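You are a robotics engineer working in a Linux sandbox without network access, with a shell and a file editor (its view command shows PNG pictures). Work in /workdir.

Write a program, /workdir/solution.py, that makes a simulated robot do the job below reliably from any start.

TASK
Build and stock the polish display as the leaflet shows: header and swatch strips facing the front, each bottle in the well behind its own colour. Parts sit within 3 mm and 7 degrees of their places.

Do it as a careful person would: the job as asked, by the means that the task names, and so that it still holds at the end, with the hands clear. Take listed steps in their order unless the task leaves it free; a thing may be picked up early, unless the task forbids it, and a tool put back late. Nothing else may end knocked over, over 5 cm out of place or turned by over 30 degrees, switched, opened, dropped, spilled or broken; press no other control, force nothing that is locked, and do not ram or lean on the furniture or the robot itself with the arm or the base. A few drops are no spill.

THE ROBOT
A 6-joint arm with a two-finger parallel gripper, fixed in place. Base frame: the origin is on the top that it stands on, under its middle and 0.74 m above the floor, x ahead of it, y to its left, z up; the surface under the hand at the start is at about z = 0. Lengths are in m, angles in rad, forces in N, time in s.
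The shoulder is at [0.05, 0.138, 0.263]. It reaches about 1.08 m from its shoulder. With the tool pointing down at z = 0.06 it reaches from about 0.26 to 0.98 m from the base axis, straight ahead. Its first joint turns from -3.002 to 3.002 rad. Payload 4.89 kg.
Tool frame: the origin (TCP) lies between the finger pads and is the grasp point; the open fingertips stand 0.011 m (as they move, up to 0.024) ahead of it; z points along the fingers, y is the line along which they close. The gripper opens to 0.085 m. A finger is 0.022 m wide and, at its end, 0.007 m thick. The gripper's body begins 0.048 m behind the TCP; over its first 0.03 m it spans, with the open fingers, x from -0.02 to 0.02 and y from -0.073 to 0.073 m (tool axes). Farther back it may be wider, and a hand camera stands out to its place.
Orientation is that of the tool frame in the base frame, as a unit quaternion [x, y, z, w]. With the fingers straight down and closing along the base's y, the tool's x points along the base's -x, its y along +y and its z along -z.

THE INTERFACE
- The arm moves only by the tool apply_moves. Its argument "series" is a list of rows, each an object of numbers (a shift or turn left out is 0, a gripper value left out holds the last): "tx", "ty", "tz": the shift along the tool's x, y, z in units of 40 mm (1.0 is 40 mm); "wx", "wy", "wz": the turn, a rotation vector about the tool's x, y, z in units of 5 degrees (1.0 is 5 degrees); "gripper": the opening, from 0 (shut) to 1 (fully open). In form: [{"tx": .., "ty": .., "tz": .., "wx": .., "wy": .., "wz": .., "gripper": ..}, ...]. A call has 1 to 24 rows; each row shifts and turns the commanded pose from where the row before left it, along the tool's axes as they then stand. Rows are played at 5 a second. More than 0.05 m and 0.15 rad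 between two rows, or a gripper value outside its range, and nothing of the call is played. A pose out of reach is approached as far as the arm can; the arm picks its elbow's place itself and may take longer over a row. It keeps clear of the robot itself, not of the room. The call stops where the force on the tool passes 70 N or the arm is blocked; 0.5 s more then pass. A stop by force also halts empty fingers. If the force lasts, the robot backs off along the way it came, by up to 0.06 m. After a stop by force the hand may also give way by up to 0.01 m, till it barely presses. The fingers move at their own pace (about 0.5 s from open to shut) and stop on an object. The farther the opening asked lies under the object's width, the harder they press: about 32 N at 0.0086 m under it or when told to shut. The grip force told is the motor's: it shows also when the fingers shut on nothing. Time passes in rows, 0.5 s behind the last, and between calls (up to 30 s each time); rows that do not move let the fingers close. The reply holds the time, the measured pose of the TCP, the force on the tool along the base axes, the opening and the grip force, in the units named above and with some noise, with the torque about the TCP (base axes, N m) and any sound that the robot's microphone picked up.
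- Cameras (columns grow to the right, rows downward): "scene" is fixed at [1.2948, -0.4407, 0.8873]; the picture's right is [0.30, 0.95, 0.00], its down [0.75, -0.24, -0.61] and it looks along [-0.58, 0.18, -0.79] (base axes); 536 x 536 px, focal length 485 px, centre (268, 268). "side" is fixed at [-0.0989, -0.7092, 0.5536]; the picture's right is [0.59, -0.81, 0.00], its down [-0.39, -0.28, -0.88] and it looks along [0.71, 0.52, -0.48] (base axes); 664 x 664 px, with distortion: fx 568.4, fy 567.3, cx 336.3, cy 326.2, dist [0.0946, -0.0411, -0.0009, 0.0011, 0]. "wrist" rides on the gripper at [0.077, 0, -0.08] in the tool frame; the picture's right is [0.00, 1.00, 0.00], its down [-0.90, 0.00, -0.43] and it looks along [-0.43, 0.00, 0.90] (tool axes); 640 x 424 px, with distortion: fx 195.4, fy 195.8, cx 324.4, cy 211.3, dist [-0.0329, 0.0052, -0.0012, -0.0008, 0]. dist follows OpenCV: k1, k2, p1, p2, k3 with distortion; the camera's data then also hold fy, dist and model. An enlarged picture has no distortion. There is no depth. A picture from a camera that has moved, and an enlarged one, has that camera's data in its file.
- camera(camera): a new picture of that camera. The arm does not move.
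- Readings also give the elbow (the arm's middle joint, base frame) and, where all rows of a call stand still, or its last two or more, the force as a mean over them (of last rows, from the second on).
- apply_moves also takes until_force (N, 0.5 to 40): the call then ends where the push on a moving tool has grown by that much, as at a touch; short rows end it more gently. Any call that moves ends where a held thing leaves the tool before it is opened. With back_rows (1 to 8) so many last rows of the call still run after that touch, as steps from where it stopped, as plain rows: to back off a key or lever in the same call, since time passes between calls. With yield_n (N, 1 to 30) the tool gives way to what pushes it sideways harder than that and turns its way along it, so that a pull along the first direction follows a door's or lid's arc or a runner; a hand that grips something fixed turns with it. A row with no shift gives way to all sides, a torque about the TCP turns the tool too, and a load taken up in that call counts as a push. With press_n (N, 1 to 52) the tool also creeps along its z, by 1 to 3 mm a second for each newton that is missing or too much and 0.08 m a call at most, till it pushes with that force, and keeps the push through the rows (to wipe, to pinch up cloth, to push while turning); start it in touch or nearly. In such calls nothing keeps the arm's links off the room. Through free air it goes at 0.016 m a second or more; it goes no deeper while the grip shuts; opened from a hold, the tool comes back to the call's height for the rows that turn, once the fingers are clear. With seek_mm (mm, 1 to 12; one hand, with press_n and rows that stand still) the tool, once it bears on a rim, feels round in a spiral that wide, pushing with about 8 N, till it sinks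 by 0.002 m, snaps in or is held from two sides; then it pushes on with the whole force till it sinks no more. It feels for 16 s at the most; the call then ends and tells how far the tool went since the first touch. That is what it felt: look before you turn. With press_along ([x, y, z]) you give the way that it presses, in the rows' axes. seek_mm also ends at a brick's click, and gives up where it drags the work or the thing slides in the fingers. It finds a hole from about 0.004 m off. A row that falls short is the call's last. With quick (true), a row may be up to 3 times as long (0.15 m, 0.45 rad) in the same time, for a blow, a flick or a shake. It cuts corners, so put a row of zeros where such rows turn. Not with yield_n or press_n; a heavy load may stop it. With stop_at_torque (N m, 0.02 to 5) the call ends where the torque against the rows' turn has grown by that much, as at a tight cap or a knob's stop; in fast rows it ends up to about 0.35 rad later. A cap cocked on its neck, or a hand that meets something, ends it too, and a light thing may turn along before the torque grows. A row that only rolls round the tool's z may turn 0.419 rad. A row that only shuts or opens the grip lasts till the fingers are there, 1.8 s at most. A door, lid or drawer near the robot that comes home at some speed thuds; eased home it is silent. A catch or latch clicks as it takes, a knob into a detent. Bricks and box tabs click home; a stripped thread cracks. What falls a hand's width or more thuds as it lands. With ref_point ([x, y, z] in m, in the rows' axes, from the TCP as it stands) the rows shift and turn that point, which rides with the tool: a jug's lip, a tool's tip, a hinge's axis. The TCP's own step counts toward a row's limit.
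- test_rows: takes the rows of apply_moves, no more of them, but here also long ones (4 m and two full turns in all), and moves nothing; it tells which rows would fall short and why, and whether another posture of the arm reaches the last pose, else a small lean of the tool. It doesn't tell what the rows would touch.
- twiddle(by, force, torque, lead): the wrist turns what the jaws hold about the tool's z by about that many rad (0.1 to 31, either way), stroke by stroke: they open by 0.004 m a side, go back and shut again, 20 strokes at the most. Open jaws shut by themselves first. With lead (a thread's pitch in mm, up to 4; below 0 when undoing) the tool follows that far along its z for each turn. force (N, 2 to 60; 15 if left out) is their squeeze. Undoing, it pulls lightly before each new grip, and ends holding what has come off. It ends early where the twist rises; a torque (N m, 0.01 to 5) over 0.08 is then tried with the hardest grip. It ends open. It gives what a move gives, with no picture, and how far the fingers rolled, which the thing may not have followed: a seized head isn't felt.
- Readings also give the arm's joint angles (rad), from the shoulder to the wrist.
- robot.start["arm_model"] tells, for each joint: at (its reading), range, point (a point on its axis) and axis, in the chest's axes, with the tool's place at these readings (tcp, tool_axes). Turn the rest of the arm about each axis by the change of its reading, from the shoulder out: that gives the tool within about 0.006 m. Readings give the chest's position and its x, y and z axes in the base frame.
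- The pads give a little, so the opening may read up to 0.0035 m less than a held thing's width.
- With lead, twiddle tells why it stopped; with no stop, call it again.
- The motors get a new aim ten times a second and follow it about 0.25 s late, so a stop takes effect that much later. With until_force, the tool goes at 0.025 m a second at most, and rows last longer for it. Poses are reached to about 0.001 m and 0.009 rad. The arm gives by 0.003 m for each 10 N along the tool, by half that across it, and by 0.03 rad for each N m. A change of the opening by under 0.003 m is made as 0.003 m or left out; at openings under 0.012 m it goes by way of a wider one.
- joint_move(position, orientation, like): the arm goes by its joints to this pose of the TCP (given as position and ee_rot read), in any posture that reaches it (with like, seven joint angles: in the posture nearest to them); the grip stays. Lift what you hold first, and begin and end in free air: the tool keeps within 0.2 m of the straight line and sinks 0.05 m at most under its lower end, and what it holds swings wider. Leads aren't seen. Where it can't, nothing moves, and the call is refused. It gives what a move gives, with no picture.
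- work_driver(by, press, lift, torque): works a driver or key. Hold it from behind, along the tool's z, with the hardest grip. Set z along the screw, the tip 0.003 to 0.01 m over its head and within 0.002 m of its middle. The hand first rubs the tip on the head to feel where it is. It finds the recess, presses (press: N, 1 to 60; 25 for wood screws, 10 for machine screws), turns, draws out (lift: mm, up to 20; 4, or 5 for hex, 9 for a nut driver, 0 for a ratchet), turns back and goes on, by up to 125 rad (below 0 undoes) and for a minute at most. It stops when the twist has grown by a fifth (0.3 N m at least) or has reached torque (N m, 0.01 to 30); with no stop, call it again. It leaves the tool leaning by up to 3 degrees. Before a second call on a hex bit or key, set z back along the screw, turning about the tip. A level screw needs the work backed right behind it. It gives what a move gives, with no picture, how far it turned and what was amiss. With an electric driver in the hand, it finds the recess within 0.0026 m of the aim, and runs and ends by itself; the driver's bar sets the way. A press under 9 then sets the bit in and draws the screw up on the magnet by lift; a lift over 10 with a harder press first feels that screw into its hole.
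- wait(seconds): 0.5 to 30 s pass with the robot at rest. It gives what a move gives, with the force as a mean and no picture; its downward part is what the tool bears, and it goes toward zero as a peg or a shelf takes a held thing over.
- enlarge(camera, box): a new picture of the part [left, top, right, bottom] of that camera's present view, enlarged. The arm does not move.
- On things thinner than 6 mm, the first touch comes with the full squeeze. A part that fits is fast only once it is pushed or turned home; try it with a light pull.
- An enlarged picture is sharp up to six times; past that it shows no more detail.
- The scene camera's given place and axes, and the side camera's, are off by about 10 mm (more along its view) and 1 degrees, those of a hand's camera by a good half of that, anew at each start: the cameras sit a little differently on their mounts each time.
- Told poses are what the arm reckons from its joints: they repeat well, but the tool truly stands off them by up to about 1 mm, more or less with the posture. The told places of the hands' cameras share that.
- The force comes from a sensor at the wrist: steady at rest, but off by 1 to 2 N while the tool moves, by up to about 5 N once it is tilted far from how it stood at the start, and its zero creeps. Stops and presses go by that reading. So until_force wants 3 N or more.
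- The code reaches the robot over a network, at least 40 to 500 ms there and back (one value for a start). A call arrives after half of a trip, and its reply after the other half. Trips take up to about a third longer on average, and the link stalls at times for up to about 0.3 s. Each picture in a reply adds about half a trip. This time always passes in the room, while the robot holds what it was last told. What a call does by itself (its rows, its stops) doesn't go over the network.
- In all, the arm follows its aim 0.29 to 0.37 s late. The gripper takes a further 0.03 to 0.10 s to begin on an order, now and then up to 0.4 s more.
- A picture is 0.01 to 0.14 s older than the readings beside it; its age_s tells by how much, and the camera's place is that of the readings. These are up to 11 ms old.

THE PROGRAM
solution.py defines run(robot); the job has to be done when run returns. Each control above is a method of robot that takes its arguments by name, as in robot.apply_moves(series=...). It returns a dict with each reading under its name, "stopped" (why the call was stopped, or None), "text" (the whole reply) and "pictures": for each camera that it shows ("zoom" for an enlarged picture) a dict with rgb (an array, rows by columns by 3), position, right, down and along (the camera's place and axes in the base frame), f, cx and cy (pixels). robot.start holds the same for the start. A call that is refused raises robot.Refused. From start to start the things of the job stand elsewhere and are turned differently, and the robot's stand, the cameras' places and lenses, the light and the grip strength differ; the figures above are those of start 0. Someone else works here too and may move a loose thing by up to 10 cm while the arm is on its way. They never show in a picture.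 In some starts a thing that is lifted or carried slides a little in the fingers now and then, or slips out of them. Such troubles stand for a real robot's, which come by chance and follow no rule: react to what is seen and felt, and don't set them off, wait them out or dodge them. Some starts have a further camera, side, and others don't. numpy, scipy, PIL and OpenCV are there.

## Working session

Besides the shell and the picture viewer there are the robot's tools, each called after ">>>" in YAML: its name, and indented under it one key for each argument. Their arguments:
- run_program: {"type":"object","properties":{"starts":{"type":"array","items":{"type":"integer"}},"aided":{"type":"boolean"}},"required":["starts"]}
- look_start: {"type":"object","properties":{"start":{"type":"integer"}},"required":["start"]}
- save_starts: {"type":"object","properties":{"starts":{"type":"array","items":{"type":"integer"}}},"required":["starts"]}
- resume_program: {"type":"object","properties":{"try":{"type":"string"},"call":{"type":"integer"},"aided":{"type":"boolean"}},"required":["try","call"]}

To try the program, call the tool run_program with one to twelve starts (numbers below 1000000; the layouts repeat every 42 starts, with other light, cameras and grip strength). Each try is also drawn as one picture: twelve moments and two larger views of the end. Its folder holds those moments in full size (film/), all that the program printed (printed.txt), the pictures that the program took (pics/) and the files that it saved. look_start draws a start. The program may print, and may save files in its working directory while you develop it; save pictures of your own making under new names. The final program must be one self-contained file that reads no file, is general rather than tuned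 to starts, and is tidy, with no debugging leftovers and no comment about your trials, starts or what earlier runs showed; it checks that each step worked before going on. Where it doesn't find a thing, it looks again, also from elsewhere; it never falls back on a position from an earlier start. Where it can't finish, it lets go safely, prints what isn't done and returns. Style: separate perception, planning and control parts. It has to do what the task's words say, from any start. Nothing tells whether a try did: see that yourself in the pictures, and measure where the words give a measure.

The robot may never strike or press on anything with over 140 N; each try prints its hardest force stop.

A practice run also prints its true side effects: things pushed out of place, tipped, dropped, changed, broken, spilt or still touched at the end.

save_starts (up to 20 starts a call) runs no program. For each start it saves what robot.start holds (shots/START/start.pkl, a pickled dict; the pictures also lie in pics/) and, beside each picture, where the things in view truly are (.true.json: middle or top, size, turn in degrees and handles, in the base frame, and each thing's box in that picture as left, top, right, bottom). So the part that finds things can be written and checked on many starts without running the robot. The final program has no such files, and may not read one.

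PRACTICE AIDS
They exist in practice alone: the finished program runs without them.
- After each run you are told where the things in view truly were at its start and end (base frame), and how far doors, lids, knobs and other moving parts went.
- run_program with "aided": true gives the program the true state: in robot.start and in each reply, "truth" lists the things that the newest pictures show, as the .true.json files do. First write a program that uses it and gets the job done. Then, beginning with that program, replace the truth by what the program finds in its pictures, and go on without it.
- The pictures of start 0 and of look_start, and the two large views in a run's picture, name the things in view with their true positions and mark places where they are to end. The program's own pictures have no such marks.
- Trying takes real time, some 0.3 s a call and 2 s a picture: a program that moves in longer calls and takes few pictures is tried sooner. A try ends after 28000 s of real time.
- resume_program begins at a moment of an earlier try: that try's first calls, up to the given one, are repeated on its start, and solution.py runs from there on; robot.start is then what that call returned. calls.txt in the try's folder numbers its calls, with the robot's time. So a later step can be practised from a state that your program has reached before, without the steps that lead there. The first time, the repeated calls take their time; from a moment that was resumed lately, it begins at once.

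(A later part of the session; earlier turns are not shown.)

```bash
cd /workdir && cat src/00_head* src/10_geometry* src/20_shapes* src/30_vision*
```

```text
"""Builds and stocks the nail polish display.

Perception finds the parts by laying edge models over the camera pictures,
planning chooses grasps and routes, control moves the arm, and the job at the
end ties these together and checks each step.
"""
from contextlib import suppress
from itertools import islice, product

import cv2
import numpy as np
from scipy.optimize import linear_sum_assignment
from scipy.spatial.transform import Rotation

# ----------------------------------------------------------------------------
# Geometry: poses are 4 x 4 matrices, lengths in m, angles in degrees
# ----------------------------------------------------------------------------
X, Y, Z = np.eye(3)


def pose(xyz=(0, 0, 0), yaw=0.0, pitch=0.0, roll=0.0):
    T = np.eye(4)
    T[:3, :3] = Rotation.from_euler("ZYX", [yaw, pitch, roll], degrees=True).as_matrix()
    T[:3, 3] = xyz
    return T


def frame(R, origin):
    T = np.eye(4)
    T[:3, :3] = R
    T[:3, 3] = origin
    return T


def twist(v):
    """Pose from a shift and a rotation vector (rad)."""
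    return frame(cv2.Rodrigues(np.array(v[3:6], float))[0], v[:3])


def inv(T):
    return frame(T[:3, :3].T, -T[:3, :3].T @ T[:3, 3])


def apply(T, points):
    return np.asarray(points, float) @ T[:3, :3].T + T[:3, 3]


def shifted(T, by):
    return frame(T[:3, :3], T[:3, 3] + by)


def raised(T, by):
    return shifted(T, Z * by)


def rotvec(R):
    return Rotation.from_matrix(R).as_rotvec()


def yaw_of(T):
    return np.degrees(np.arctan2(T[1, 0], T[0, 0]))


def lean_of(T):
    return np.degrees(np.arccos(np.clip(T[2, 2], -1, 1)))


def wrap(angle):
    return (angle + 180.0) % 360.0 - 180.0


def unit(v):
    return v / np.maximum(np.linalg.norm(v, axis=-1, keepdims=True), 1e-12)


def apart(A, B):
    """Distance and angle between two poses."""
    return (np.linalg.norm(A[:3, 3] - B[:3, 3]),
            np.degrees(np.linalg.norm(rotvec(A[:3, :3].T @ B[:3, :3]))))


def box(x, y, z):
    """Box as its two corners, from its three ranges in mm."""
    return np.array([x, y, z], float).T / 1000


def corners(b):
    return np.array([[b[i, 0], b[j, 1], b[k, 2]] for i in (0, 1) for j in (0, 1) for k in (0, 1)])


def rays_hit(eye, points, boxes):
    """Which of the segments from eye to the points pass through one of the boxes."""
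    d = points - eye
    d = np.where(np.abs(d) < 1e-9, 1e-9, d)[:, None]
    a, b = (boxes[:, 0] - eye) / d, (boxes[:, 1] - eye) / d
    near, far = np.minimum(a, b).max(2), np.maximum(a, b).min(2)
    return ((near < far) & (near < 1) & (far > 0)).any(1)


def skin(boxes, step=0.007):
    """Points spread over the faces of boxes."""
    points = []
    for low, high in boxes:
        mesh = np.stack(np.meshgrid(*(np.linspace(a, b, 2 + int((b - a) / step)) for a, b in zip(low, high))), -1)
        points.append(mesh[((mesh == low) | (mesh == high)).any(-1)])
    return np.vstack(points)


def distance_to(points, T, boxes):
    beyond = np.abs(apply(inv(T), points)[:, None] - boxes.mean(1)) - (boxes[:, 1] - boxes[:, 0]) / 2
    return (np.linalg.norm(np.maximum(beyond, 0), axis=2) + np.minimum(beyond.max(2), 0)).min(1)

# ----------------------------------------------------------------------------
# Models of the parts, written in mm. A part's origin is the middle of its foot
# and its front faces -y. An edge sample is a row of: point, tangent, the
# normals of the two faces that meet there, and whether their crease shows.
# ----------------------------------------------------------------------------
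def outline(points, step=5.0, trim=1.5):
    """Points and outward normals along an anticlockwise polygon."""
    samples = []
    for a, b in zip(np.array(points, float), np.roll(points, -1, 0)):
        length, along = np.linalg.norm(b - a), unit(b - a)
        end = min(trim, 0.35 * length)
        for s in np.linspace(end, length - end, max(3, round(length / step))):
            samples.append([*(a + s * along), along[1], -along[0]])
    return np.array(samples)


def oblong(x, y, width, depth, **spacing):
    return outline([(x + i * width / 2, y + j * depth / 2)
                    for i, j in ((-1, -1), (1, -1), (1, 1), (-1, 1))], **spacing)


def ring(x, y, radius, count=20):
    angle = np.arange(count) * 2 * np.pi / count
    return np.c_[x + radius * np.cos(angle), y + radius * np.sin(angle), np.cos(angle), np.sin(angle)]


def sweep(path, profile, creases):
    """Edges left by drawing a profile of (offset, height) points along a path."""
    profile, out = np.array(profile, float), np.c_[path[:, 2:], np.zeros(len(path))]
    normals = [-d[1] * out + d[0] * Z for d in unit(np.diff(profile, axis=0))]
    return np.vstack([
        np.c_[(np.c_[path[:, :2], np.full(len(path), height)] + offset * out) / 1000,
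              np.cross(Z, out), a, b, np.full(len(path), crease)]
        for (offset, height), a, b, crease in zip(profile[1:-1], normals, normals[1:], creases)])


def slab(path, low, high, bevel, crease=0):
    profile = [(-9, high), (-bevel, high), (0, high - bevel), (0, low + bevel), (-bevel, low), (-9, low)]
    return sweep(path, profile, (crease, 0, 0, crease))


def hollow(path, top, chamfer=1.8):
    profile = [(-9, top), (-chamfer, top), (0, top - chamfer), (0, top - 9)]
    return sweep(path * [1, 1, -1, -1], profile, (1, 1))


def moved_edges(T, edges):
    turned = [edges[:, k:k + 3] @ T[:3, :3].T for k in (3, 6, 9)]
    return np.hstack([apply(T, edges[:, :3]), *turned, edges[:, 12:]])


def plate(points, thickness, bevel, step=4.0):
    """Edges of an upright plate whose face is a polygon in x and z."""
    edges = [slab(outline(points, step), -thickness / 2, thickness / 2, bevel, crease=1)]
    points = np.array(points, float)
    for before, at, after in zip(np.roll(points, 1, 0), points, np.roll(points, -1, 0)):
        a, b = unit(at - before), unit(after - at)
        if a[0] * b[1] - a[1] * b[0] > 0.9:
            x, y = (at + (b - a) * bevel / 2) / 1000
            edges += [[[x, y, s * thickness / 1000, *Z, a[1], -a[0], 0, b[1], -b[0], 0, 1]]
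                      for s in (-0.24, -0.08, 0.08, 0.24)]
    return moved_edges(pose(roll=90), np.vstack(edges))


def printed(path, y):
    """Edges of a patch on an upright face that looks to the front."""
    return moved_edges(pose(roll=90), sweep(path, [(-1, -y), (0, -y), (1, -y)], (1,)))


def flanks(low, high, count, facets=20):
    """Edges down the side of a round thing, between two (radius, height) points."""
    slope, edges = unit(np.subtract(high, low)), []
    for angle, s in product(np.arange(facets) * 2 * np.pi / facets, np.linspace(0, 1, count)):
        out = [np.array([np.cos(a), np.sin(a), 0]) for a in angle + np.array([0, -1, 1]) * np.pi / facets]
        radius, height = np.add(low, s * np.subtract(high, low)) / 1000
        edges.append([*(radius * out[0] + height * Z), *(slope[0] * out[0] + slope[1] * Z),
                      *(slope[1] * out[1] - slope[0] * Z), *(slope[1] * out[2] - slope[0] * Z), 0])
    return np.array(edges)


class Shape:
    """Edges to look for, boxes that stand for the solid, and spots that show its paint."""

    def __init__(self, edges, boxes, paint=None, spots=((0,), (0,), (0,))):
        self.edges, self.boxes = np.vstack(edges), np.array(boxes)
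        self.paint, self.spots = paint, np.array(list(product(*spots))) / 1000
        self.bounds = np.array([self.boxes[:, 0].min(0), self.boxes[:, 1].max(0)])
        inset = np.minimum(0.0025, (self.boxes[:, 1] - self.boxes[:, 0]) / 4)
        self.cores = self.boxes + np.stack([inset, -inset], 1)


WELLS_X = (-72, -24, 24, 72)
SIDES_X = (-112, 112)

BASE = Shape(
    [slab(oblong(0, 0, 256, 200, trim=9), 0, 20, 1.0, crease=1), hollow(oblong(0, -85, 181, 4.85), 20),
     *(hollow(oblong(x, 28, 9.3, 131), 20) for x in SIDES_X),
     *(hollow(ring(x, -59, 14.7), 20) for x in WELLS_X)],
    [box((-128, 128), (-100, 100), (0, 20))], "dark", ((-105, 0, 105), (-80, 0, 80), (18,)))

TIER = Shape(
    [slab(oblong(0, 0, 246, 53, trim=5), 0, 14, 0.8), hollow(oblong(0, -19, 181, 4.8), 14),
     *(hollow(oblong(x, 0, 9.6, 25.2), 14) for x in SIDES_X),
     *(hollow(ring(x, 7, 14.7), 14) for x in WELLS_X)],
    [box((-123, 123), (-26.5, 26.5), (0, 14))], "white", ((-96, -48, 0, 48, 96), (-8, 14), (12,)))

SIDE = Shape(
    [plate([(-65, 0), (65, 0), (65, 114), (58.4, 114), (58.4, 94), (53.6, 94), (53.6, 114), (47, 114),
            (47, 84), (30, 84), (30, 96), (6, 96), (6, 84), (-10, 84), (-10, 49.2), (-26, 49.2),
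            (-26, 61.2), (-50, 61.2), (-50, 49.2), (-65, 49.2)], 8, 0.6)],
    [box(x, (-4, 4), (0, top)) for x, top in (((-65, 65), 49.2), ((-50, -26), 61.2), ((-10, 65), 84),
                                               ((6, 30), 96), ((47, 65), 114))],
    "pink", ((-52, -18, 18, 52), (0,), (25, 42)))

HEADER = Shape(
    [plate([(-107, 0), (107, 0), (107, 14), (125, 14), (125, 108), (123.1, 115), (118, 120.1), (111, 122),
            (-111, 122), (-118, 120.1), (-123.1, 115), (-125, 108), (-125, 14), (-107, 14)], 4, 0.5)],
    [box((-107, 107), (-2, 2), (0, 122)), box((-125, 125), (-2, 2), (14, 118))],
    "purple", ((-105, -35, 35, 105), (0,), (40, 70, 112)))

STRIP = Shape(
    [plate([(-90, 0), (90, 0), (90, 25), (-90, 25)], 4, 0.5),
     *(printed(oblong(x, 16, 32, 13, trim=5), -2) for x in WELLS_X)],
    [box((-90, 90), (-2, 2), (0, 25))])

BOTTLE = Shape(
    [sweep(ring(0, 0, 0), [(0, 76), (6.7, 76), (7.6, 75), (8.5, 41), (0, 41)], (0, 0, 1)),
     sweep(ring(0, 0, 0), [(8, 40.5), (11.5, 36.5), (13.5, 30), (13.5, 1), (0, 1)], (0, 0, 0)),
     flanks((8.45, 44), (7.65, 73), 9), flanks((13.5, 6), (13.5, 28), 6)],
    [box((-13.5, 13.5), (-13.5, 13.5), (0, 38)), box((-8.5, 8.5), (-8.5, 8.5), (38, 76))],
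    "dark", ((0,), (0,), (44, 52, 60, 68)))

LEAFLET = Shape(
    [plate([(-210, 0), (210, 0), (210, 297), (-210, 297)], 2, 0.1, 20),
     *(plate([(x, z), (x + 100, z), (x + 100, z + 130), (x, z + 130)], 0.4, 0.1, 20)
       for x, z in product((-200, -100, 0, 100), (8, 138)))],
    [box((-215, 215), (0, 20), (0, 302))], "white", ((-195, -100, 0, 100, 195), (0,), (16, 138, 262)))


def finger_tip(gap):
    """How far the fingertips stand ahead of the TCP at this opening."""
    return np.sqrt(0.05715 ** 2 - max(0.0, gap / 2 - 0.0054) ** 2) - 0.0324


def hand_boxes(gap):
    """The gripper in the tool frame; the last box is its camera."""
    tip, pad = finger_tip(gap) * 1000, gap * 500
    fingers = [box((-half, half), sorted((s * inner, s * min(pad + thick, 73))), (tip - back, tip - front))
               for s in (-1, 1) for front, back, half, inner, thick in (
                   (0, 7, 11, pad, 7.5), (7, 38, 11, pad, 14), (38, 60, 20, pad, 32),
                   (60, 75, 20, min(pad, 20), 44), (75, 115, 20, min(pad, 8), 73))]
    return np.array([*fingers, box((-38, 38), (-44, 44), (-240, -63)),
                     box((-56, -38), (-20, 20), (-132, -84)), box((38, 105), (-16, 16), (-124, -76))])

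# ----------------------------------------------------------------------------
# Perception: pictures, and fitting a model to their edges
# ----------------------------------------------------------------------------
def picture_pose(picture):
    U, _, V = np.linalg.svd(np.array([picture[k] for k in ("right", "down", "along")], float).T)
    return frame(U @ V, picture["position"])


class Camera:
    """A camera's lens, and how far its true place lies from the told one."""

    def __init__(self, name, picture):
        self.name, self.told = name, picture_pose(picture)
        self.f, self.centre = picture["f"], np.array([picture["cx"], picture["cy"]])
        self.size = np.array(picture["rgb"].shape[1::-1])
        self.radial = list(picture.get("dist", (0, 0)))[:2]
        self.error, self.slack = np.eye(4), 0.0003 if name == "wrist" else 0.0004
        pixels = picture["rgb"][::4, ::4].reshape(-1, 3).astype(float)
        pale = np.median(pixels[pixels.min(1) >= np.percentile(pixels.min(1), 60)], 0)
        self.cast = (pale / pale.mean()).astype(np.float32)

    def window(self, told, points):
        """The part of the whole picture that holds the points, or None."""
        q = apply(inv(told @ self.error), points)
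        q = np.clip(q[:, :2] / np.maximum(q[:, 2:], 0.01), -2, 2)
        r2 = (q ** 2).sum(1, keepdims=True)
        uv = q * (1 + self.radial[0] * r2 + self.radial[1] * r2 ** 2) * self.f + self.centre
        low, high = np.clip(uv.min(0), 0, self.size), np.clip(uv.max(0), 0, self.size)
        if (high - low).min() < 4:
            return None
        half = np.maximum((high - low) / 2, self.size / 12)
        middle = np.clip((low + high) / 2, half, self.size - half)
        return [int(v) for v in (*(middle - half), *(middle + half))]


class View:
    """An undistorted picture, with the solids that were in its way as (pose, boxes)."""

    def __init__(self, camera, picture, blockers=()):
        self.camera, self.told, self.blockers = camera, picture_pose(picture), list(blockers)
        self.f, self.centre = picture["f"], np.array([picture["cx"], picture["cy"]]) - 0.5
        self.rgb = picture["rgb"]
        self.size = np.array(self.rgb.shape[1::-1])
        self.image = cv2.GaussianBlur(self.rgb.astype(np.float32) / 255 / camera.cast, (0, 0), 0.7)
        self.fields = {}

    @property
    def pose(self):
        return self.told @ self.camera.error

    def project(self, points):
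        q = apply(inv(self.pose), points)
        return q[..., :2] / np.maximum(q[..., 2:], 1e-3) * self.f + self.centre

    def shows(self, points, blockers=()):
        """Which points lie in the picture with nothing in front of them."""
        uv = self.project(points)
        free = ((uv > 4) & (uv < self.size - 5)).all(1)
        for T, boxes in (*self.blockers, *blockers):
            back = inv(T)
            free[free] = ~rays_hit(apply(back, self.pose[:3, 3]), apply(back, points[free]), boxes)
        return free

    def sample(self, uv):
        uv = uv.astype(np.float32)
        return cv2.remap(self.image, uv[..., 0], uv[..., 1], cv2.INTER_LINEAR, borderMode=cv2.BORDER_REPLICATE)

    def edge_field(self, radius):
        """For eight directions, how clearly an edge runs that way within the radius (px) of each pixel."""
        if 0 not in self.fields:
            gx, gy = (cv2.Sobel(self.image, cv2.CV_32F, *order) / 8 for order in ((1, 0), (0, 1)))
            a, b = (cv2.GaussianBlur(m.sum(2), (0, 0), 1.0) for m in (gy * gy - gx * gx, -2 * gx * gy))
            power = np.hypot(a, b) / (self.image.mean(2) + 0.05)
            strength = power / (power + max(0.0003, 8 * np.median(power)))
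            angle = np.arctan2(b, a)[..., None] - np.arange(8, dtype=np.float32) * np.float32(np.pi / 4)
            self.fields[0] = (255 * strength[..., None] * np.exp(3 * (np.cos(angle) - 1))).astype(np.uint8)
        radius = int(round(1.4 ** round(np.log(np.clip(radius, 1, 40)) / np.log(1.4))))
        if radius not in self.fields:
            wide = cv2.dilate(self.fields[0], np.ones((2 * radius - 1,) * 2, np.uint8))
            wide = cv2.blur(wide, (radius // 2 * 2 + 1,) * 2).astype(np.int16)
            self.fields[radius] = ((wide - wide.sum(2, keepdims=True) // 12) // 2).astype(np.int8)
        return self.fields[radius]

    def steps_across(self, uv, normal, reach):
        """Offsets (px) and strengths (0 to 1) of the clearest steps of colour along each normal."""
        stride = max(0.5, reach / 24)
        s = np.arange(-reach - 2 * stride, reach + 2.01 * stride, stride)
        line = uv[:, None] + s[None, :, None] * normal[:, None]
        along = normal[:, None, ::-1] * [1, -1]
        colours = np.mean([self.sample(line + k * along) for k in (-2, -1, 0, 1, 2)], 0)
        slope = np.linalg.norm(colours[:, 2:] - colours[:, :-2], axis=2) / (4 * stride) ** 0.5
        slope /= np.sqrt(colours[:, 1:-1].mean(2) + 0.05) * 2 ** 0.5
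        left, middle, right = slope[:, :-2], slope[:, 1:-1], slope[:, 2:]
        peak = middle * ((middle >= left) & (middle > right))
        offset = s[2:-2] + stride * np.clip(0.5 * (left - right) / np.minimum(left - 2 * middle + right, -1e-9), -1, 1)
        best = np.argsort(-peak, 1)[:, :4]
        peak = np.maximum(np.take_along_axis(peak, best, 1) - 0.012, 0)
        return np.take_along_axis(offset, best, 1), peak / (peak + 0.02)


def edges_facing(eye, edges):
    """Which edges show from the eye (or eyes), as an outline or as a crease."""
    a, b = (eye @ edges[:, k:k + 3].T - (edges[:, :3] * edges[:, k:k + 3]).sum(1) for k in (6, 9))
    return (np.maximum(a, b) > 0) & ((np.minimum(a, b) <= 0) | (edges[:, 12] > 0))


def visible(view, shape, T, blockers):
    """Which of a shape's edges the view shows."""
    shown = edges_facing(apply(inv(T), view.pose[:3, 3]), shape.edges)
    shown[shown] = view.shows(apply(T, shape.edges[shown, :3]), [(T, shape.cores), *blockers])
    return shown


def edge_matches(view, edges, T, reach):
    """For each edge: how it moves with part and camera, where steps lie across it, how clear and how sure."""
    to_camera = inv(view.pose) @ T
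    points, tangents = apply(to_camera, edges[:, :3]), edges[:, 3:6] @ to_camera[:3, :3].T
    across = unit(np.cross(points, tangents))
    pixel = points[:, 2] / view.f * np.linalg.norm(across[:, :2], axis=1)
    offsets, strengths = view.steps_across(view.project(apply(T, edges[:, :3])), unit(across[:, :2]),
                                           max(2.0, reach / np.median(pixel)))
    in_part = across @ to_camera[:3, :3]
    motion = np.c_[in_part, np.cross(edges[:, :3], in_part), -across, -np.cross(points, across)]
    return motion, offsets * pixel[:, None], strengths, np.hypot(view.camera.slack, 0.6 * pixel)[:, None]


def spread(shift, turn):
    """Doubt about a pose along and about its own axes, from mm and degrees."""
    return np.r_[np.broadcast_to(shift, 3) / 1000, np.radians(np.broadcast_to(turn, 3))]


def as_twist(T):
    return np.r_[T[:3, 3], rotvec(T[:3, :3])]


def fit(views, shape, guess, doubt, blockers=(), reaches=(0.003, 0.0015, 0.001), camera_doubt=None):
    """The pose near the guess that lays the shape on the pictures' edges, and the share of edges met.

    With camera_doubt the error of the views' camera is adjusted as well.
    """
    T, support = guess, 0.0
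    stiffness = np.r_[doubt, np.full(6, 1e-7) if camera_doubt is None else camera_doubt] ** -2.0
    for reach in reaches:
        seen = [(view, shape.edges[visible(view, shape, T, blockers)]) for view in views]
        matches = [edge_matches(view, edges, T, reach) for view, edges in seen if len(edges)]
        if sum(len(m[0]) for m in matches) < 12:
            return guess, 0.0
        motion, offsets, strengths, noise = (np.concatenate(column) for column in zip(*matches))
        camera = views[0].camera
        drift = np.r_[as_twist(inv(guess) @ T), as_twist(camera.error) * (camera_doubt is not None)]
        step = np.zeros(12)
        for blur in reach * np.array([0.5, 0.4, 0.3, 0.2, 0.12, 0.06, 0, 0]):
            miss = offsets - (motion @ step)[:, None]
            near = strengths * np.exp(-0.5 * miss ** 2 / (noise ** 2 + blur ** 2))
            weight = near / (near.sum(1, keepdims=True) + 0.2) / (3 * noise) ** 2
            step = np.linalg.solve(motion.T @ (motion * weight.sum(1, keepdims=True)) + np.diag(stiffness),
                                   motion.T @ (weight * offsets).sum(1) - stiffness * drift)
        T, support = T @ twist(step[:6]), near.max(1).mean()
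        if camera_doubt is not None:
            camera.error = camera.error @ twist(step[6:])
    return T, support
```

```bash
cd /workdir && cat src/40_search* src/45_world* src/50_plan*
```

```text
# ----------------------------------------------------------------------------
# Perception: searching many poses for a part
# ----------------------------------------------------------------------------
PAINTS = {
    "dark": lambda r, g, b: np.maximum(np.maximum(r, g), b) < 0.45,
    "white": lambda r, g, b: (g > 0.5) & (np.abs(r - g) < 0.12) & (np.abs(b - g) < 0.15),
    "pink": lambda r, g, b: (r > 1.1 * g) & (b > 1.02 * g) & (r > b) & (r > 0.25),
    "purple": lambda r, g, b: (b > 1.2 * g) & (r > 1.1 * g) & (b > 0.95 * r),
}


def in_camera(view, poses, points):
    """Camera-frame poses, and the points' rays and pixel numbers (-1 outside the picture) for each pose."""
    to_camera = (inv(view.pose)[:3] @ poses).astype(np.float32)
    q = to_camera[:, :, :3] @ points.T.astype(np.float32) + to_camera[:, :, 3:]
    depth = np.maximum(q[:, 2], 1e-3)
    rays = q[:, 0] / depth, q[:, 1] / depth
    u, v = ((ray * np.float32(view.f) + np.float32(c + 0.5)).astype(np.int32) for ray, c in zip(rays, view.centre))
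    inside = (u > 0) & (u < view.size[0]) & (v > 0) & (v < view.size[1])
    return to_camera, rays, np.where(inside, v * view.size[0] + u, -1)


def paint_share(views, shape, poses):
    """For each pose, the share of the shape's spots that show its paint."""
    right, seen = np.zeros(len(poses)), np.zeros(len(poses))
    for view in views:
        mask = PAINTS[shape.paint](*np.moveaxis(view.image, 2, 0)).ravel()
        pixels = in_camera(view, poses, shape.spots)[2]
        right += (mask[pixels] & (pixels >= 0)).sum(1)
        seen += (pixels >= 0).sum(1)
    return right / np.maximum(seen, len(shape.spots) / 2)


def edge_share(views, shape, poses, tolerance, count, blockers=()):
    """For each pose, how well about so many of the shape's edges a view are met within the tolerance."""
    total, seen = np.zeros(len(poses)), np.zeros(len(poses))
    samples = poses[np.linspace(0, len(poses) - 1, 12).astype(int)]
    for view in views:
        chance = sum(visible(view, shape, T, blockers) for T in samples) / len(samples)
        if not chance.any():
            continue
        draw = np.random.default_rng(0).random(len(chance)) ** (1 / np.maximum(chance, 1e-9) ** 2)
        edges = shape.edges[np.argsort(-draw)[:min(count, np.count_nonzero(chance))]].astype(np.float32)
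        distance = np.linalg.norm(poses[::1 + len(poses) // 500, :3, 3] - view.pose[:3, 3], axis=1)
        field = view.edge_field(tolerance * view.f / np.percentile(distance, 30)).reshape(-1, 8)
        for k in range(0, len(poses), 4000):
            to_camera, (u, v), pixels = in_camera(view, poses[k:k + 4000], edges[:, :3])
            t = to_camera[:, :, :3] @ edges[:, 3:6].T
            way = np.rint(np.arctan2(t[:, 1] - v * t[:, 2], t[:, 0] - u * t[:, 2]) * (8 / np.pi)).astype(np.int32) & 7
            shown = (pixels >= 0) & edges_facing(-np.einsum("nji,nj->ni", to_camera[:, :, :3], to_camera[:, :, 3]), edges)
            total[k:k + 4000] += (field[pixels, way] * shown).sum(1) / 100
            seen[k:k + 4000] += shown.sum(1)
    return total / np.maximum(seen, 0.5 * seen.max() + 1e-9)


def grid(*axes):
    """All poses from lists of x, y, z and of turns (degrees) about x, y, z."""
    values = np.stack(np.meshgrid(*axes, indexing="ij"), -1).reshape(-1, 6)
    poses = np.tile(np.eye(4), (len(values), 1, 1))
    poses[:, :3, :3] = Rotation.from_rotvec(np.radians(values[:, 3:])).as_matrix()
    poses[:, :3, 3] = values[:, :3]
    return poses


def stirred(poses, changes):
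    """Each pose shifted, and turned about its own origin, by each change (world axes)."""
    result = np.tile(np.eye(4), (len(poses), len(changes), 1, 1))
    result[..., :3, :3] = changes[:, :3, :3] @ poses[:, None, :3, :3]
    result[..., :3, 3] = changes[:, :3, 3] + poses[:, None, :3, 3]
    return result


def best_apart(poses, scores, cell, count, turns):
    """The best poses, one from each cell of place and, if it matters, of direction."""
    order = np.argsort(-scores)[:40 * count]
    keys = np.c_[poses[order, :3, 3] / cell, poses[order, :3, :2].reshape(-1, 6) * 1.5 * turns]
    first = np.unique(np.rint(keys), axis=0, return_index=True)[1]
    return poses[order[np.sort(first)[:count]]]


def search(views, shape, rests, centre, radius, count=1, blockers=(), **doubts):
    """Finds a shape that lies on the table in one of its rests. Gives (pose, support), best first."""
    size = np.linalg.norm(shape.bounds[1] - shape.bounds[0])
    step = float(np.clip(size / 30, 0.004, 0.012))
    turn = min(10.0, np.degrees(2 * step / size))
    turns = not (shape is BOTTLE and all(lean_of(T) < 45 for T in rests))
    places = grid(*[np.arange(-radius, radius + step, step)] * 2, 0, 0, 0, 0)[:, :3, 3]
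    places = places[np.linalg.norm(places, axis=1) <= radius] + [*centre[:2], 0]
    poses = []
    for rest, yaw in product(rests, np.arange(0, 360, turn) if turns else [0]):
        batch = np.tile(pose(yaw=yaw) @ rest, (len(places), 1, 1))
        batch[:, :3, 3] += places
        poses.append(batch[paint_share(views, shape, batch) > 0.5] if shape.paint else batch)
    poses = np.concatenate(poses)
    if not len(poses):
        return []
    scores = edge_share(views, shape, poses, step, int(np.clip(3e6 / len(poses), 20, 200)), blockers)
    for keep, fraction in ((100 + 10 * count, 0.6), (30 + 5 * count, 0.35), (8 + 3 * count, 0.18)):
        near = np.array([-fraction, 0, fraction])
        poses = stirred(best_apart(poses, scores, 1.5 * step, keep, turns),
                        grid(near * step, near * step, 0, 0, 0, near * turn if turns else 0))
        scores = edge_share(views, shape, poses.reshape(-1, 4, 4), fraction * step, 300, blockers)
        scores = scores.reshape(poses.shape[:2])
        poses, scores = poses[np.arange(len(poses)), scores.argmax(1)], scores.max(1)
    fits = [fit(views, shape, T, resting_doubt(T, **doubts), blockers)
            for T in best_apart(poses, scores, step, 3 + 2 * count, turns)]
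    return sorted(fits, key=lambda found: -found[1])


def resting_doubt(T, shift=5.0, lift=2.0, turn=3.0, lean=0.3):
    """Doubt about a thing that rests on something level: large along it, small across it."""
    up = np.abs(T[2, :3]) > 0.75
    return spread(np.where(up, lift, shift), np.where(up, turn, lean))


def trace_slide(views, shape, guess, pivot, turn, doubt, blockers):
    """Finds a shape that may have slid in the pivot's x-z plane and turned about it. Gives (pose, support)."""
    shifts = np.arange(-0.016, 0.0161, 0.002)
    poses = pivot @ grid(shifts, 0, shifts, 0, np.linspace(-turn, turn, 25), 0) @ inv(pivot) @ guess
    scores = edge_share(views, shape, poses, 0.0015, 250, blockers)
    fits = [fit(views, shape, T, doubt, blockers, (0.002, 0.001, 0.001))
            for T in (guess, *best_apart(poses, scores, 0.004, 4, True))]
    return max(fits, key=lambda found: found[1] - 0.002 * np.dot(apart(guess, found[0]), (1000, 1)))


def align_camera(views, shape, blockers):
    """Adjusts a fixed camera, which may be off by degrees, so that it sees the shape at the origin."""
    camera = views[0].camera
    camera.error = np.eye(4)
    for span, step in ((3.5, 0.25), (0.4, 0.08)):
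        turns = np.arange(-span, span + 1e-6, step)
        changes = grid(0, 0, 0, turns, turns, np.linspace(-1, 1, 7) * min(2.5, 3 * span))
        place = views[0].pose
        scores = edge_share(views, shape, place @ changes @ inv(place), 0.036 * step, 500, blockers)
        camera.error = camera.error @ inv(changes[scores.argmax()])
    return fit(views, shape, np.eye(4), spread(0.001, 0.0001), blockers,
               (0.008, 0.005, 0.003, 0.002, 0.001, 0.001), spread(12, 1.2))[1]


# ----------------------------------------------------------------------------
# Perception: colours, kept as logarithms so that light adds a constant
# ----------------------------------------------------------------------------
def colour_at(views, T, points, normals, blockers):
    """The middle colour of points (mm) on a part, over the views that face them; NaN if none does."""
    points = apply(T, np.array(points) / 1000)
    normals = np.broadcast_to(normals, points.shape) @ T[:3, :3].T
    samples = []
    for view in views:
        squareness = (unit(view.pose[:3, 3] - points) * normals).sum(1)
        shown = view.shows(points + 0.003 * normals, blockers) & (squareness > 0.25)
        colours = view.sample(view.project(points)[None])[0]
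        samples.extend(np.repeat(colours[shown], np.rint(4 * squareness[shown]).astype(int), 0))
    return np.log(np.median(samples, 0) + 0.06) if samples else np.full(3, np.nan)


def face_colour(views, T, xs, zs, blockers):
    return colour_at(views, T, list(product(xs, [-2], zs)), -Y, blockers)


def swatch_colours(views, T, blockers):
    return np.array([face_colour(views, T, x + np.arange(-10, 11, 5), (14, 16, 18), blockers) for x in WELLS_X])


def strip_colour(views, T, blockers):
    return face_colour(views, T, (-50, -46, -2, 2, 46, 50), (12, 16, 20), blockers)


def lacquer_colour(views, T, blockers):
    out = np.c_[ring(0, 0, 1)[:, :2], np.zeros(20)]
    bands = ((13.5, 25, 0.0), (13.5, 28, 0.0), (13.0, 31.5, 0.3), (12.2, 34, 0.3))
    return colour_at(views, T, np.vstack([out * radius + Z * z for radius, z, _ in bands]),
                     np.vstack([unit(out + Z * up) for _, _, up in bands]), blockers)


def print_contrast(views, shape, T, blockers):
    """How far the print on a strip's or the header's front stands out from its ground; NaN if unseen."""
    if shape is STRIP:
        marks, ground = swatch_colours(views, T, blockers), strip_colour(views, T, blockers)
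    else:
        marks, ground = (face_colour(views, T, range(-100, 101, 10), zs, blockers) for zs in ((79.5, 81.5), (68, 72)))
    steps = np.linalg.norm(np.atleast_2d(marks) - ground, axis=1)
    return steps[np.isfinite(steps)].mean() if np.isfinite(steps).any() else np.nan


def match_colours(these, those):
    """For each of these colours, which of those is the same."""
    def features(colours):
        colours = np.nan_to_num(np.array(colours), nan=np.nanmean(colours))
        light = colours.mean(1, keepdims=True)
        return np.c_[colours - light, 0.8 * (light - light.mean())]

    return linear_sum_assignment(((features(these)[:, None] - features(those)) ** 2).sum(2))[1]

# ----------------------------------------------------------------------------
# Perception: what stands where
# ----------------------------------------------------------------------------
class Kind:
    """A sort of part: how it is found and how it is handled. Given in mm and degrees.

    levels: heights at which it may stand; support: the share of its edges that a picture must meet;
    width and opening: its size across the fingers, and their gap round it;
    spots: where the fingertips may go (x, z); tilt: the favoured tilt of the hand;
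    hover: the height over its seat from which it is lined up.
    """

    def __init__(self, name, shape, count=1, levels=(0,), support=0.3, width=0, opening=0, spots=(), tilt=0, hover=0):
        self.name, self.shape, self.count, self.support, self.tilt = name, shape, count, support, tilt
        self.rests, self.spots = [pose((0, 0, z / 1000)) for z in levels], np.array(spots) / 1000
        self.width, self.opening, self.hover = width / 1000, opening / 1000, hover / 1000


BASES, LEAFLETS = Kind("base", BASE), Kind("leaflet", LEAFLET)
HEADERS = Kind("header", HEADER, 1, (4,), 0.40, 4, 20, [(0, 98)], 25, 54)
SIDES = Kind("side", SIDE, 2, (4,), 0.34, 8, 22, [(4, 70), (16, 72)], 5, 36)
TIERS = Kind("tier", TIER, 2, (2, 17), 0.38, 53, 64, [(0, 1.5), (-20, 1.5), (20, 1.5)], 0, 56)
BOTTLES = Kind("bottle", BOTTLE, 12, (3, 17), 0.35, 16.8, 32, [(0, 48)], 10, 88)
STRIPS = Kind("strip", STRIP, 3, (4,), 0.42, 4, 18, [(0, 13)], 10, 30)
LOOSE_KINDS = (HEADERS, SIDES, TIERS, BOTTLES, STRIPS)


class Part:
    """A thing on the table. Once fitted, place is where it belongs in the base's frame."""

    def __init__(self, kind, T, support=0.0, views=()):
        self.kind, self.shape, self.pose, self.support, self.views = kind, kind.shape, T, support, list(views)
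        self.place = self.colour = None

    def extent(self, margin=0.008):
        return apply(self.pose, corners(self.shape.bounds + [[-margin], [margin]]))

    def overlaps(self, other):
        if apart(self.pose, other.pose)[0] > 0.3:
            return False
        return distance_to(apply(self.pose, skin(self.shape.cores)), other.pose, other.shape.boxes).min() < 0.001


def assembly(parts, origin):
    """The parts as one shape in the origin's frame."""
    return Shape([moved_edges(inv(origin) @ p.pose, p.shape.edges) for p in parts], BASE.boxes)


class World:
    """The parts as last seen. Its methods take pictures that were made already and move nothing."""

    def __init__(self):
        self.parts, self.base, self.leaflet = [], None, None

    def loose(self, kind):
        return [p for p in self.parts if p.kind is kind and p.place is None]

    def fitted(self):
        return [p for p in self.parts if p.place is not None]

    def others(self, without):
        return [p for p in (*self.parts, self.leaflet) if p and p not in without]

    def solids(self, *without):
        return [(p.pose, p.shape.boxes) for p in self.others(without)]

    def blockers(self, *without):
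        return [(p.pose, p.shape.cores) for p in self.others(without) if p is not self.leaflet]

    def find_base(self, views, centre, radius):
        """Likely bases, best first, in pictures whose camera is not adjusted yet."""
        found = search(views, BASE, BASES.rests, centre, radius, 2, lift=15, lean=1.5)
        return [Part(BASES, pose((*T[:2, 3], 0), yaw_of(T)), support) for T, support in found
                if support > BASES.support]

    def adjust_wrist(self, views):
        """Fits the wrist camera's mount and the base together, from pictures of the base from all sides."""
        level = pose((*self.base.pose[:2, 3], 0), yaw_of(self.base.pose))
        reaches = (0.003, 0.0015, 0.001, 0.001)
        if len(views) < 5:
            reaches = (0.024, 0.016, 0.012, 0.008, 0.005, *reaches)
        self.base.pose, self.base.support = fit(views, BASE, level, spread((20, 20, 1), (0.05, 0.05, 5)),
                                                reaches=reaches, camera_doubt=spread(8, 1))
        return self.base.support > BASES.support

    def adjust_fixed(self, views):
        """Fits a fixed camera's mount to the parts; False if it does not see them."""
        shape = assembly(self.parts, np.eye(4))
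        return bool(views) and align_camera(views, shape, self.blockers()) > 0.25

    def find_leaflet(self, views):
        found = search(views, LEAFLET, [pose(roll=-30)], self.base.pose[:3, 3], 0.35, 2)
        self.leaflet = Part(LEAFLETS, *found[0]) if found and found[0][1] > 0.2 else None

    def sight(self, views, kind, centre, radius):
        """Everything in the pictures that looks like a part of this kind."""
        found = search(views, kind.shape, kind.rests, centre, radius, kind.count,
                       [(p.pose, p.shape.cores) for p in self.fitted()])
        return [Part(kind, T, support, views) for T, support in found if support > kind.support]

    def choose(self, sightings, wanted, gone=()):
        """The clearest sightings that run into nothing else, as many of each kind as wanted."""
        chosen = []
        for part in sorted(sightings, key=lambda p: (LOOSE_KINDS.index(p.kind), -p.support)):
            if (sum(p.kind is part.kind for p in chosen) < wanted.count(part.kind)
                    and not any(part.overlaps(p) for p in (*self.others(gone), *chosen))):
                chosen.append(part)
        return chosen

    def study(self, part, more_views=()):
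        """Settles a newly found part's pose, the way that it faces, and its colour."""
        views, blockers = [*part.views, *more_views], self.blockers(part)
        if part.kind in (STRIPS, HEADERS):
            ways = [part.pose, part.pose @ pose(yaw=180)]
            contrasts = [print_contrast(views, part.shape, T, blockers) for T in ways]
            part.pose = ways[np.argmax(np.nan_to_num(contrasts, nan=0.25))]
            log("  contrast", part.kind.name, np.array(contrasts))  # dev
        part.pose, part.support = fit(views, part.shape, part.pose, resting_doubt(part.pose), blockers)
        if part.kind in (STRIPS, BOTTLES):
            read = strip_colour if part.kind is STRIPS else lacquer_colour
            part.colour = read(views, part.pose, blockers)

    def confirm(self, part, views):
        """Refines the pose of a part that is about to be taken; False if it is not there."""
        upright = lean_of(part.pose) < 1
        doubt = spread((5, 5, 0.3), (0.3, 0.1, 3)) if upright else spread(1, 1)
        T, support = fit(views, part.shape, part.pose, doubt, self.blockers(part))
        log("  confirm", ps(inv(part.pose) @ T), round(support, 2))  # dev
        if support > part.kind.support:
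            part.pose = T
        return support > part.kind.support

    def track_held(self, part, views, pads):
        """Follows a part that may have slid between the finger pads; False if it is not seen."""
        part.pose, part.support = trace_slide(views, part.shape, part.pose, pads, 30 if part.kind is BOTTLES else 12,
                                              spread((2, 1, 2), (0.4, 1.5, 0.7)), self.blockers(part))
        return part.support > 0.25

    def track_released(self, part, views):
        """Follows a part that was let go at its seat and may have stuck above it; False if it is not seen."""
        middle = part.pose @ pose(part.shape.bounds.mean(0))
        part.pose, part.support = trace_slide(views, part.shape, part.pose, middle, 12,
                                              spread(2, (1.5, 1.5, 1)), self.blockers(part))
        return part.support > 0.25

    def shift_display(self, T):
        motion = T @ inv(self.base.pose)
        for part in self.fitted():
            part.pose = motion @ part.pose

    def track_display(self, views):
        """Follows small shifts of the base with all that is on it; False if it is not there."""
        T, support = fit(views, assembly(self.fitted(), self.base.pose), self.base.pose,
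                         spread((5, 5, 0.1), (0.02, 0.02, 3)), self.blockers(), (0.005, 0.003, 0.0015, 0.001))
        log("  display", ps(inv(self.base.pose) @ T), round(support, 2))  # dev
        if support > BASES.support:
            self.shift_display(T)
        return support > BASES.support

    def find_display(self, views):
        shape = assembly(self.fitted(), self.base.pose)
        found = search(views, shape, [pose(self.base.pose[:3, 3] * Z)], self.base.pose[:3, 3], 0.16, 2, lift=0.3, lean=0.05)
        if found and found[0][1] > BASES.support:
            self.shift_display(found[0][0])
        return bool(found) and found[0][1] > BASES.support

    def track_play(self, part, views):
        """Refines where a fitted part stands within the play of its seat."""
        T, support = fit(views, part.shape, part.pose, spread((0.6, 0.6, 0.1), (0.15, 0.1, 0.3)),
                         self.blockers(part), (0.0015, 0.001))
        log("  play", part.kind.name, ps(inv(self.base.pose @ part.place) @ T), round(support, 2))  # dev
        if support > 0.3:
            part.pose = T

    def misfit(self, part, place):
        """How far the part is from the place: at its worst corner's height, at its middle, and in angle."""
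        error = inv(self.base.pose @ place) @ part.pose
        foot = corners(part.shape.bounds * [1, 1, 0])
        middle = part.shape.bounds.mean(0)
        angle = lean_of(error) if part.kind is BOTTLES else apart(np.eye(4), error)[1]
        return apply(error, foot)[:, 2].max(), np.linalg.norm(apply(error, middle) - middle), angle

# ----------------------------------------------------------------------------
# Planning: reach, clearance and routes
# ----------------------------------------------------------------------------
SHOULDER = np.array([0.06, 0.0, 0.263])
UPPER_ARM, FOREARM, WRIST_OFFSET, WRIST_LINK, HAND_LENGTH = 0.425, 0.392, 0.134, 0.1, 0.242
JOINT_RANGES = np.radians([(-165, 165), (-90, 108), (15, 155), (-60, 265), (25, 155), (-172, 172)])


def tool_pose(xyz, heading, tilt=0.0, roll=0.0):
    """Fingers down with the camera on the side of the heading; tilt swings the fingers that way."""
    return pose(xyz, heading, -tilt, 180) @ pose(roll=roll)


def heading_of(T):
    return np.degrees(np.arctan2(T[0, 1], -T[1, 1]))


def posture(T):
    """Joint angles for a tool pose, and points along the forearm and the wrist."""
    outer = T[:3, 3] - HAND_LENGTH * T[:3, 2]
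    x, y, _ = outer - SHOULDER
    q1 = np.arctan2(y, x) - np.arcsin(min(1.0, WRIST_OFFSET / np.hypot(x, y)))
    ahead, left = np.array([np.cos(q1), np.sin(q1), 0]), np.array([-np.sin(q1), np.cos(q1), 0])
    link = unit(np.cross(T[:3, 2], left))
    inner = outer - WRIST_LINK * link
    out, up = (inner - SHOULDER) @ ahead, inner[2] - SHOULDER[2]
    q3 = np.arccos(np.clip((out ** 2 + up ** 2 - UPPER_ARM ** 2 - FOREARM ** 2) / (2 * UPPER_ARM * FOREARM), -1, 1))
    q2 = np.arctan2(out, up) - np.arctan2(FOREARM * np.sin(q3), UPPER_ARM + FOREARM * np.cos(q3))
    q4, q5 = q2 + q3 + np.arctan2(link[2], link @ ahead), np.arccos(T[:3, 2] @ left)
    elbow = SHOULDER + UPPER_ARM * (np.sin(q2) * ahead + np.cos(q2) * Z)
    spine = np.vstack([np.linspace(elbow, inner - WRIST_OFFSET * left, 6), inner, outer])
    return np.array([q1, q2, q3, q4, q5, np.arctan2(link @ T[:3, 1], -link @ T[:3, 0])]), spine


def in_reach(T):
    q, spine = posture(T)
    clear_of_shoulder = np.hypot(*(spine[-1] - SHOULDER)[:2]) > 0.24
    return clear_of_shoulder and ((JOINT_RANGES[:, 0] < q) & (q < JOINT_RANGES[:, 1])).all()


def leg(A, B, step=0.045, turn_step=0.135):
    """Poses from A to B, eased at both ends; the wrist turns the way that its range allows."""
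    change = np.degrees(posture(B)[0] - posture(A)[0])
    turn = wrap(heading_of(B) - heading_of(A))
    if abs(change[5]) > 90:
        turn += 360 * round((change[0] - change[5] - turn) / 360)
    rest = rotvec((pose(yaw=turn) @ A)[:3, :3].T @ B[:3, :3])
    length = max(apart(A, B)[0] / step, (np.radians(abs(turn)) + np.linalg.norm(rest)) / turn_step)
    k = np.arange(int(np.ceil(length)) + 2)
    pace = np.minimum(3, np.minimum(k + 1, len(k) - k))
    return [frame((pose(yaw=s * turn) @ A @ twist([0, 0, 0, *(s * rest)]))[:3, :3],
                  A[:3, 3] + s * (B - A)[:3, 3]) for s in np.cumsum(pace) / pace.sum()]


def clearance(T, points, solids):
    """How far the arm, and the points that ride on its tool, stay from the solids (5 cm at most)."""
    points, spine, least = apply(T, points), posture(T)[1], 0.05
    low, high = points.min(0) - least, points.max(0) + least
    for place, boxes in solids:
        least = min(least, distance_to(spine, place, boxes).min() - 0.065)
        hull = apply(place, corners(np.array([boxes[:, 0].min(0), boxes[:, 1].max(0)])))
        if (hull.min(0) < high).all() and (hull.max(0) > low).all():
            near = ((points > hull.min(0) - 0.05) & (points < hull.max(0) + 0.05)).all(1)
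            least = min(least, distance_to(points[near], place, boxes).min(initial=1.0))
    return least


def routes(start, goal, points, solids):
    """Ways from start to goal that keep clear, lowest first: up, across and down."""
    ends = [min(0.012, clearance(T, points, solids) - 0.002) for T in (start, goal)]
    span = goal[:3, 3] - start[:3, 3]

    def clear(poses, margin, floor=-1.0):
        return all(in_reach(T) and apply(T, points)[:, 2].min() > floor
                   and clearance(T, points, solids) > margin for T in poses)

    floor = min(0.05, *(apply(T, points)[:, 2].min() - 0.002 for T in (start, goal)))
    if clear(leg(start, goal, 0.02), 0.015 if np.linalg.norm(span) > 0.05 else min(ends), floor):
        yield leg(start, goal)
    lowest = min(start[2, 3], goal[2, 3])
    for height, ramp, (swing_a, swing_b) in product(lowest + np.arange(0.02, 0.42, 0.025), (0, 0.3),
                                                    ((0, 0), (0, 1), (1, 0))):
        first = shifted(start, ramp * span * [1, 1, 0] + Z * max(0, height - start[2, 3]))
        last = raised(goal, max(0, height - goal[2, 3]))
        stops = [first, last]
        if swing_a or swing_b:
            stops.insert(1, frame((first if swing_a else last)[:3, :3], (first + last)[:3, 3] / 2))
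        if (all(in_reach(T) for T in stops)
                and all(clear(leg(A, B, 0.02), 0.018, 0.05) for A, B in zip(stops, stops[1:]))
                and clear(leg(start, first, 0.02), ends[0]) and clear(leg(last, goal, 0.02), ends[1])):
            stops = [start, *stops, goal]
            yield [T for A, B in zip(stops, stops[1:]) if max(apart(A, B)) > 1e-4 for T in leg(A, B)]
```

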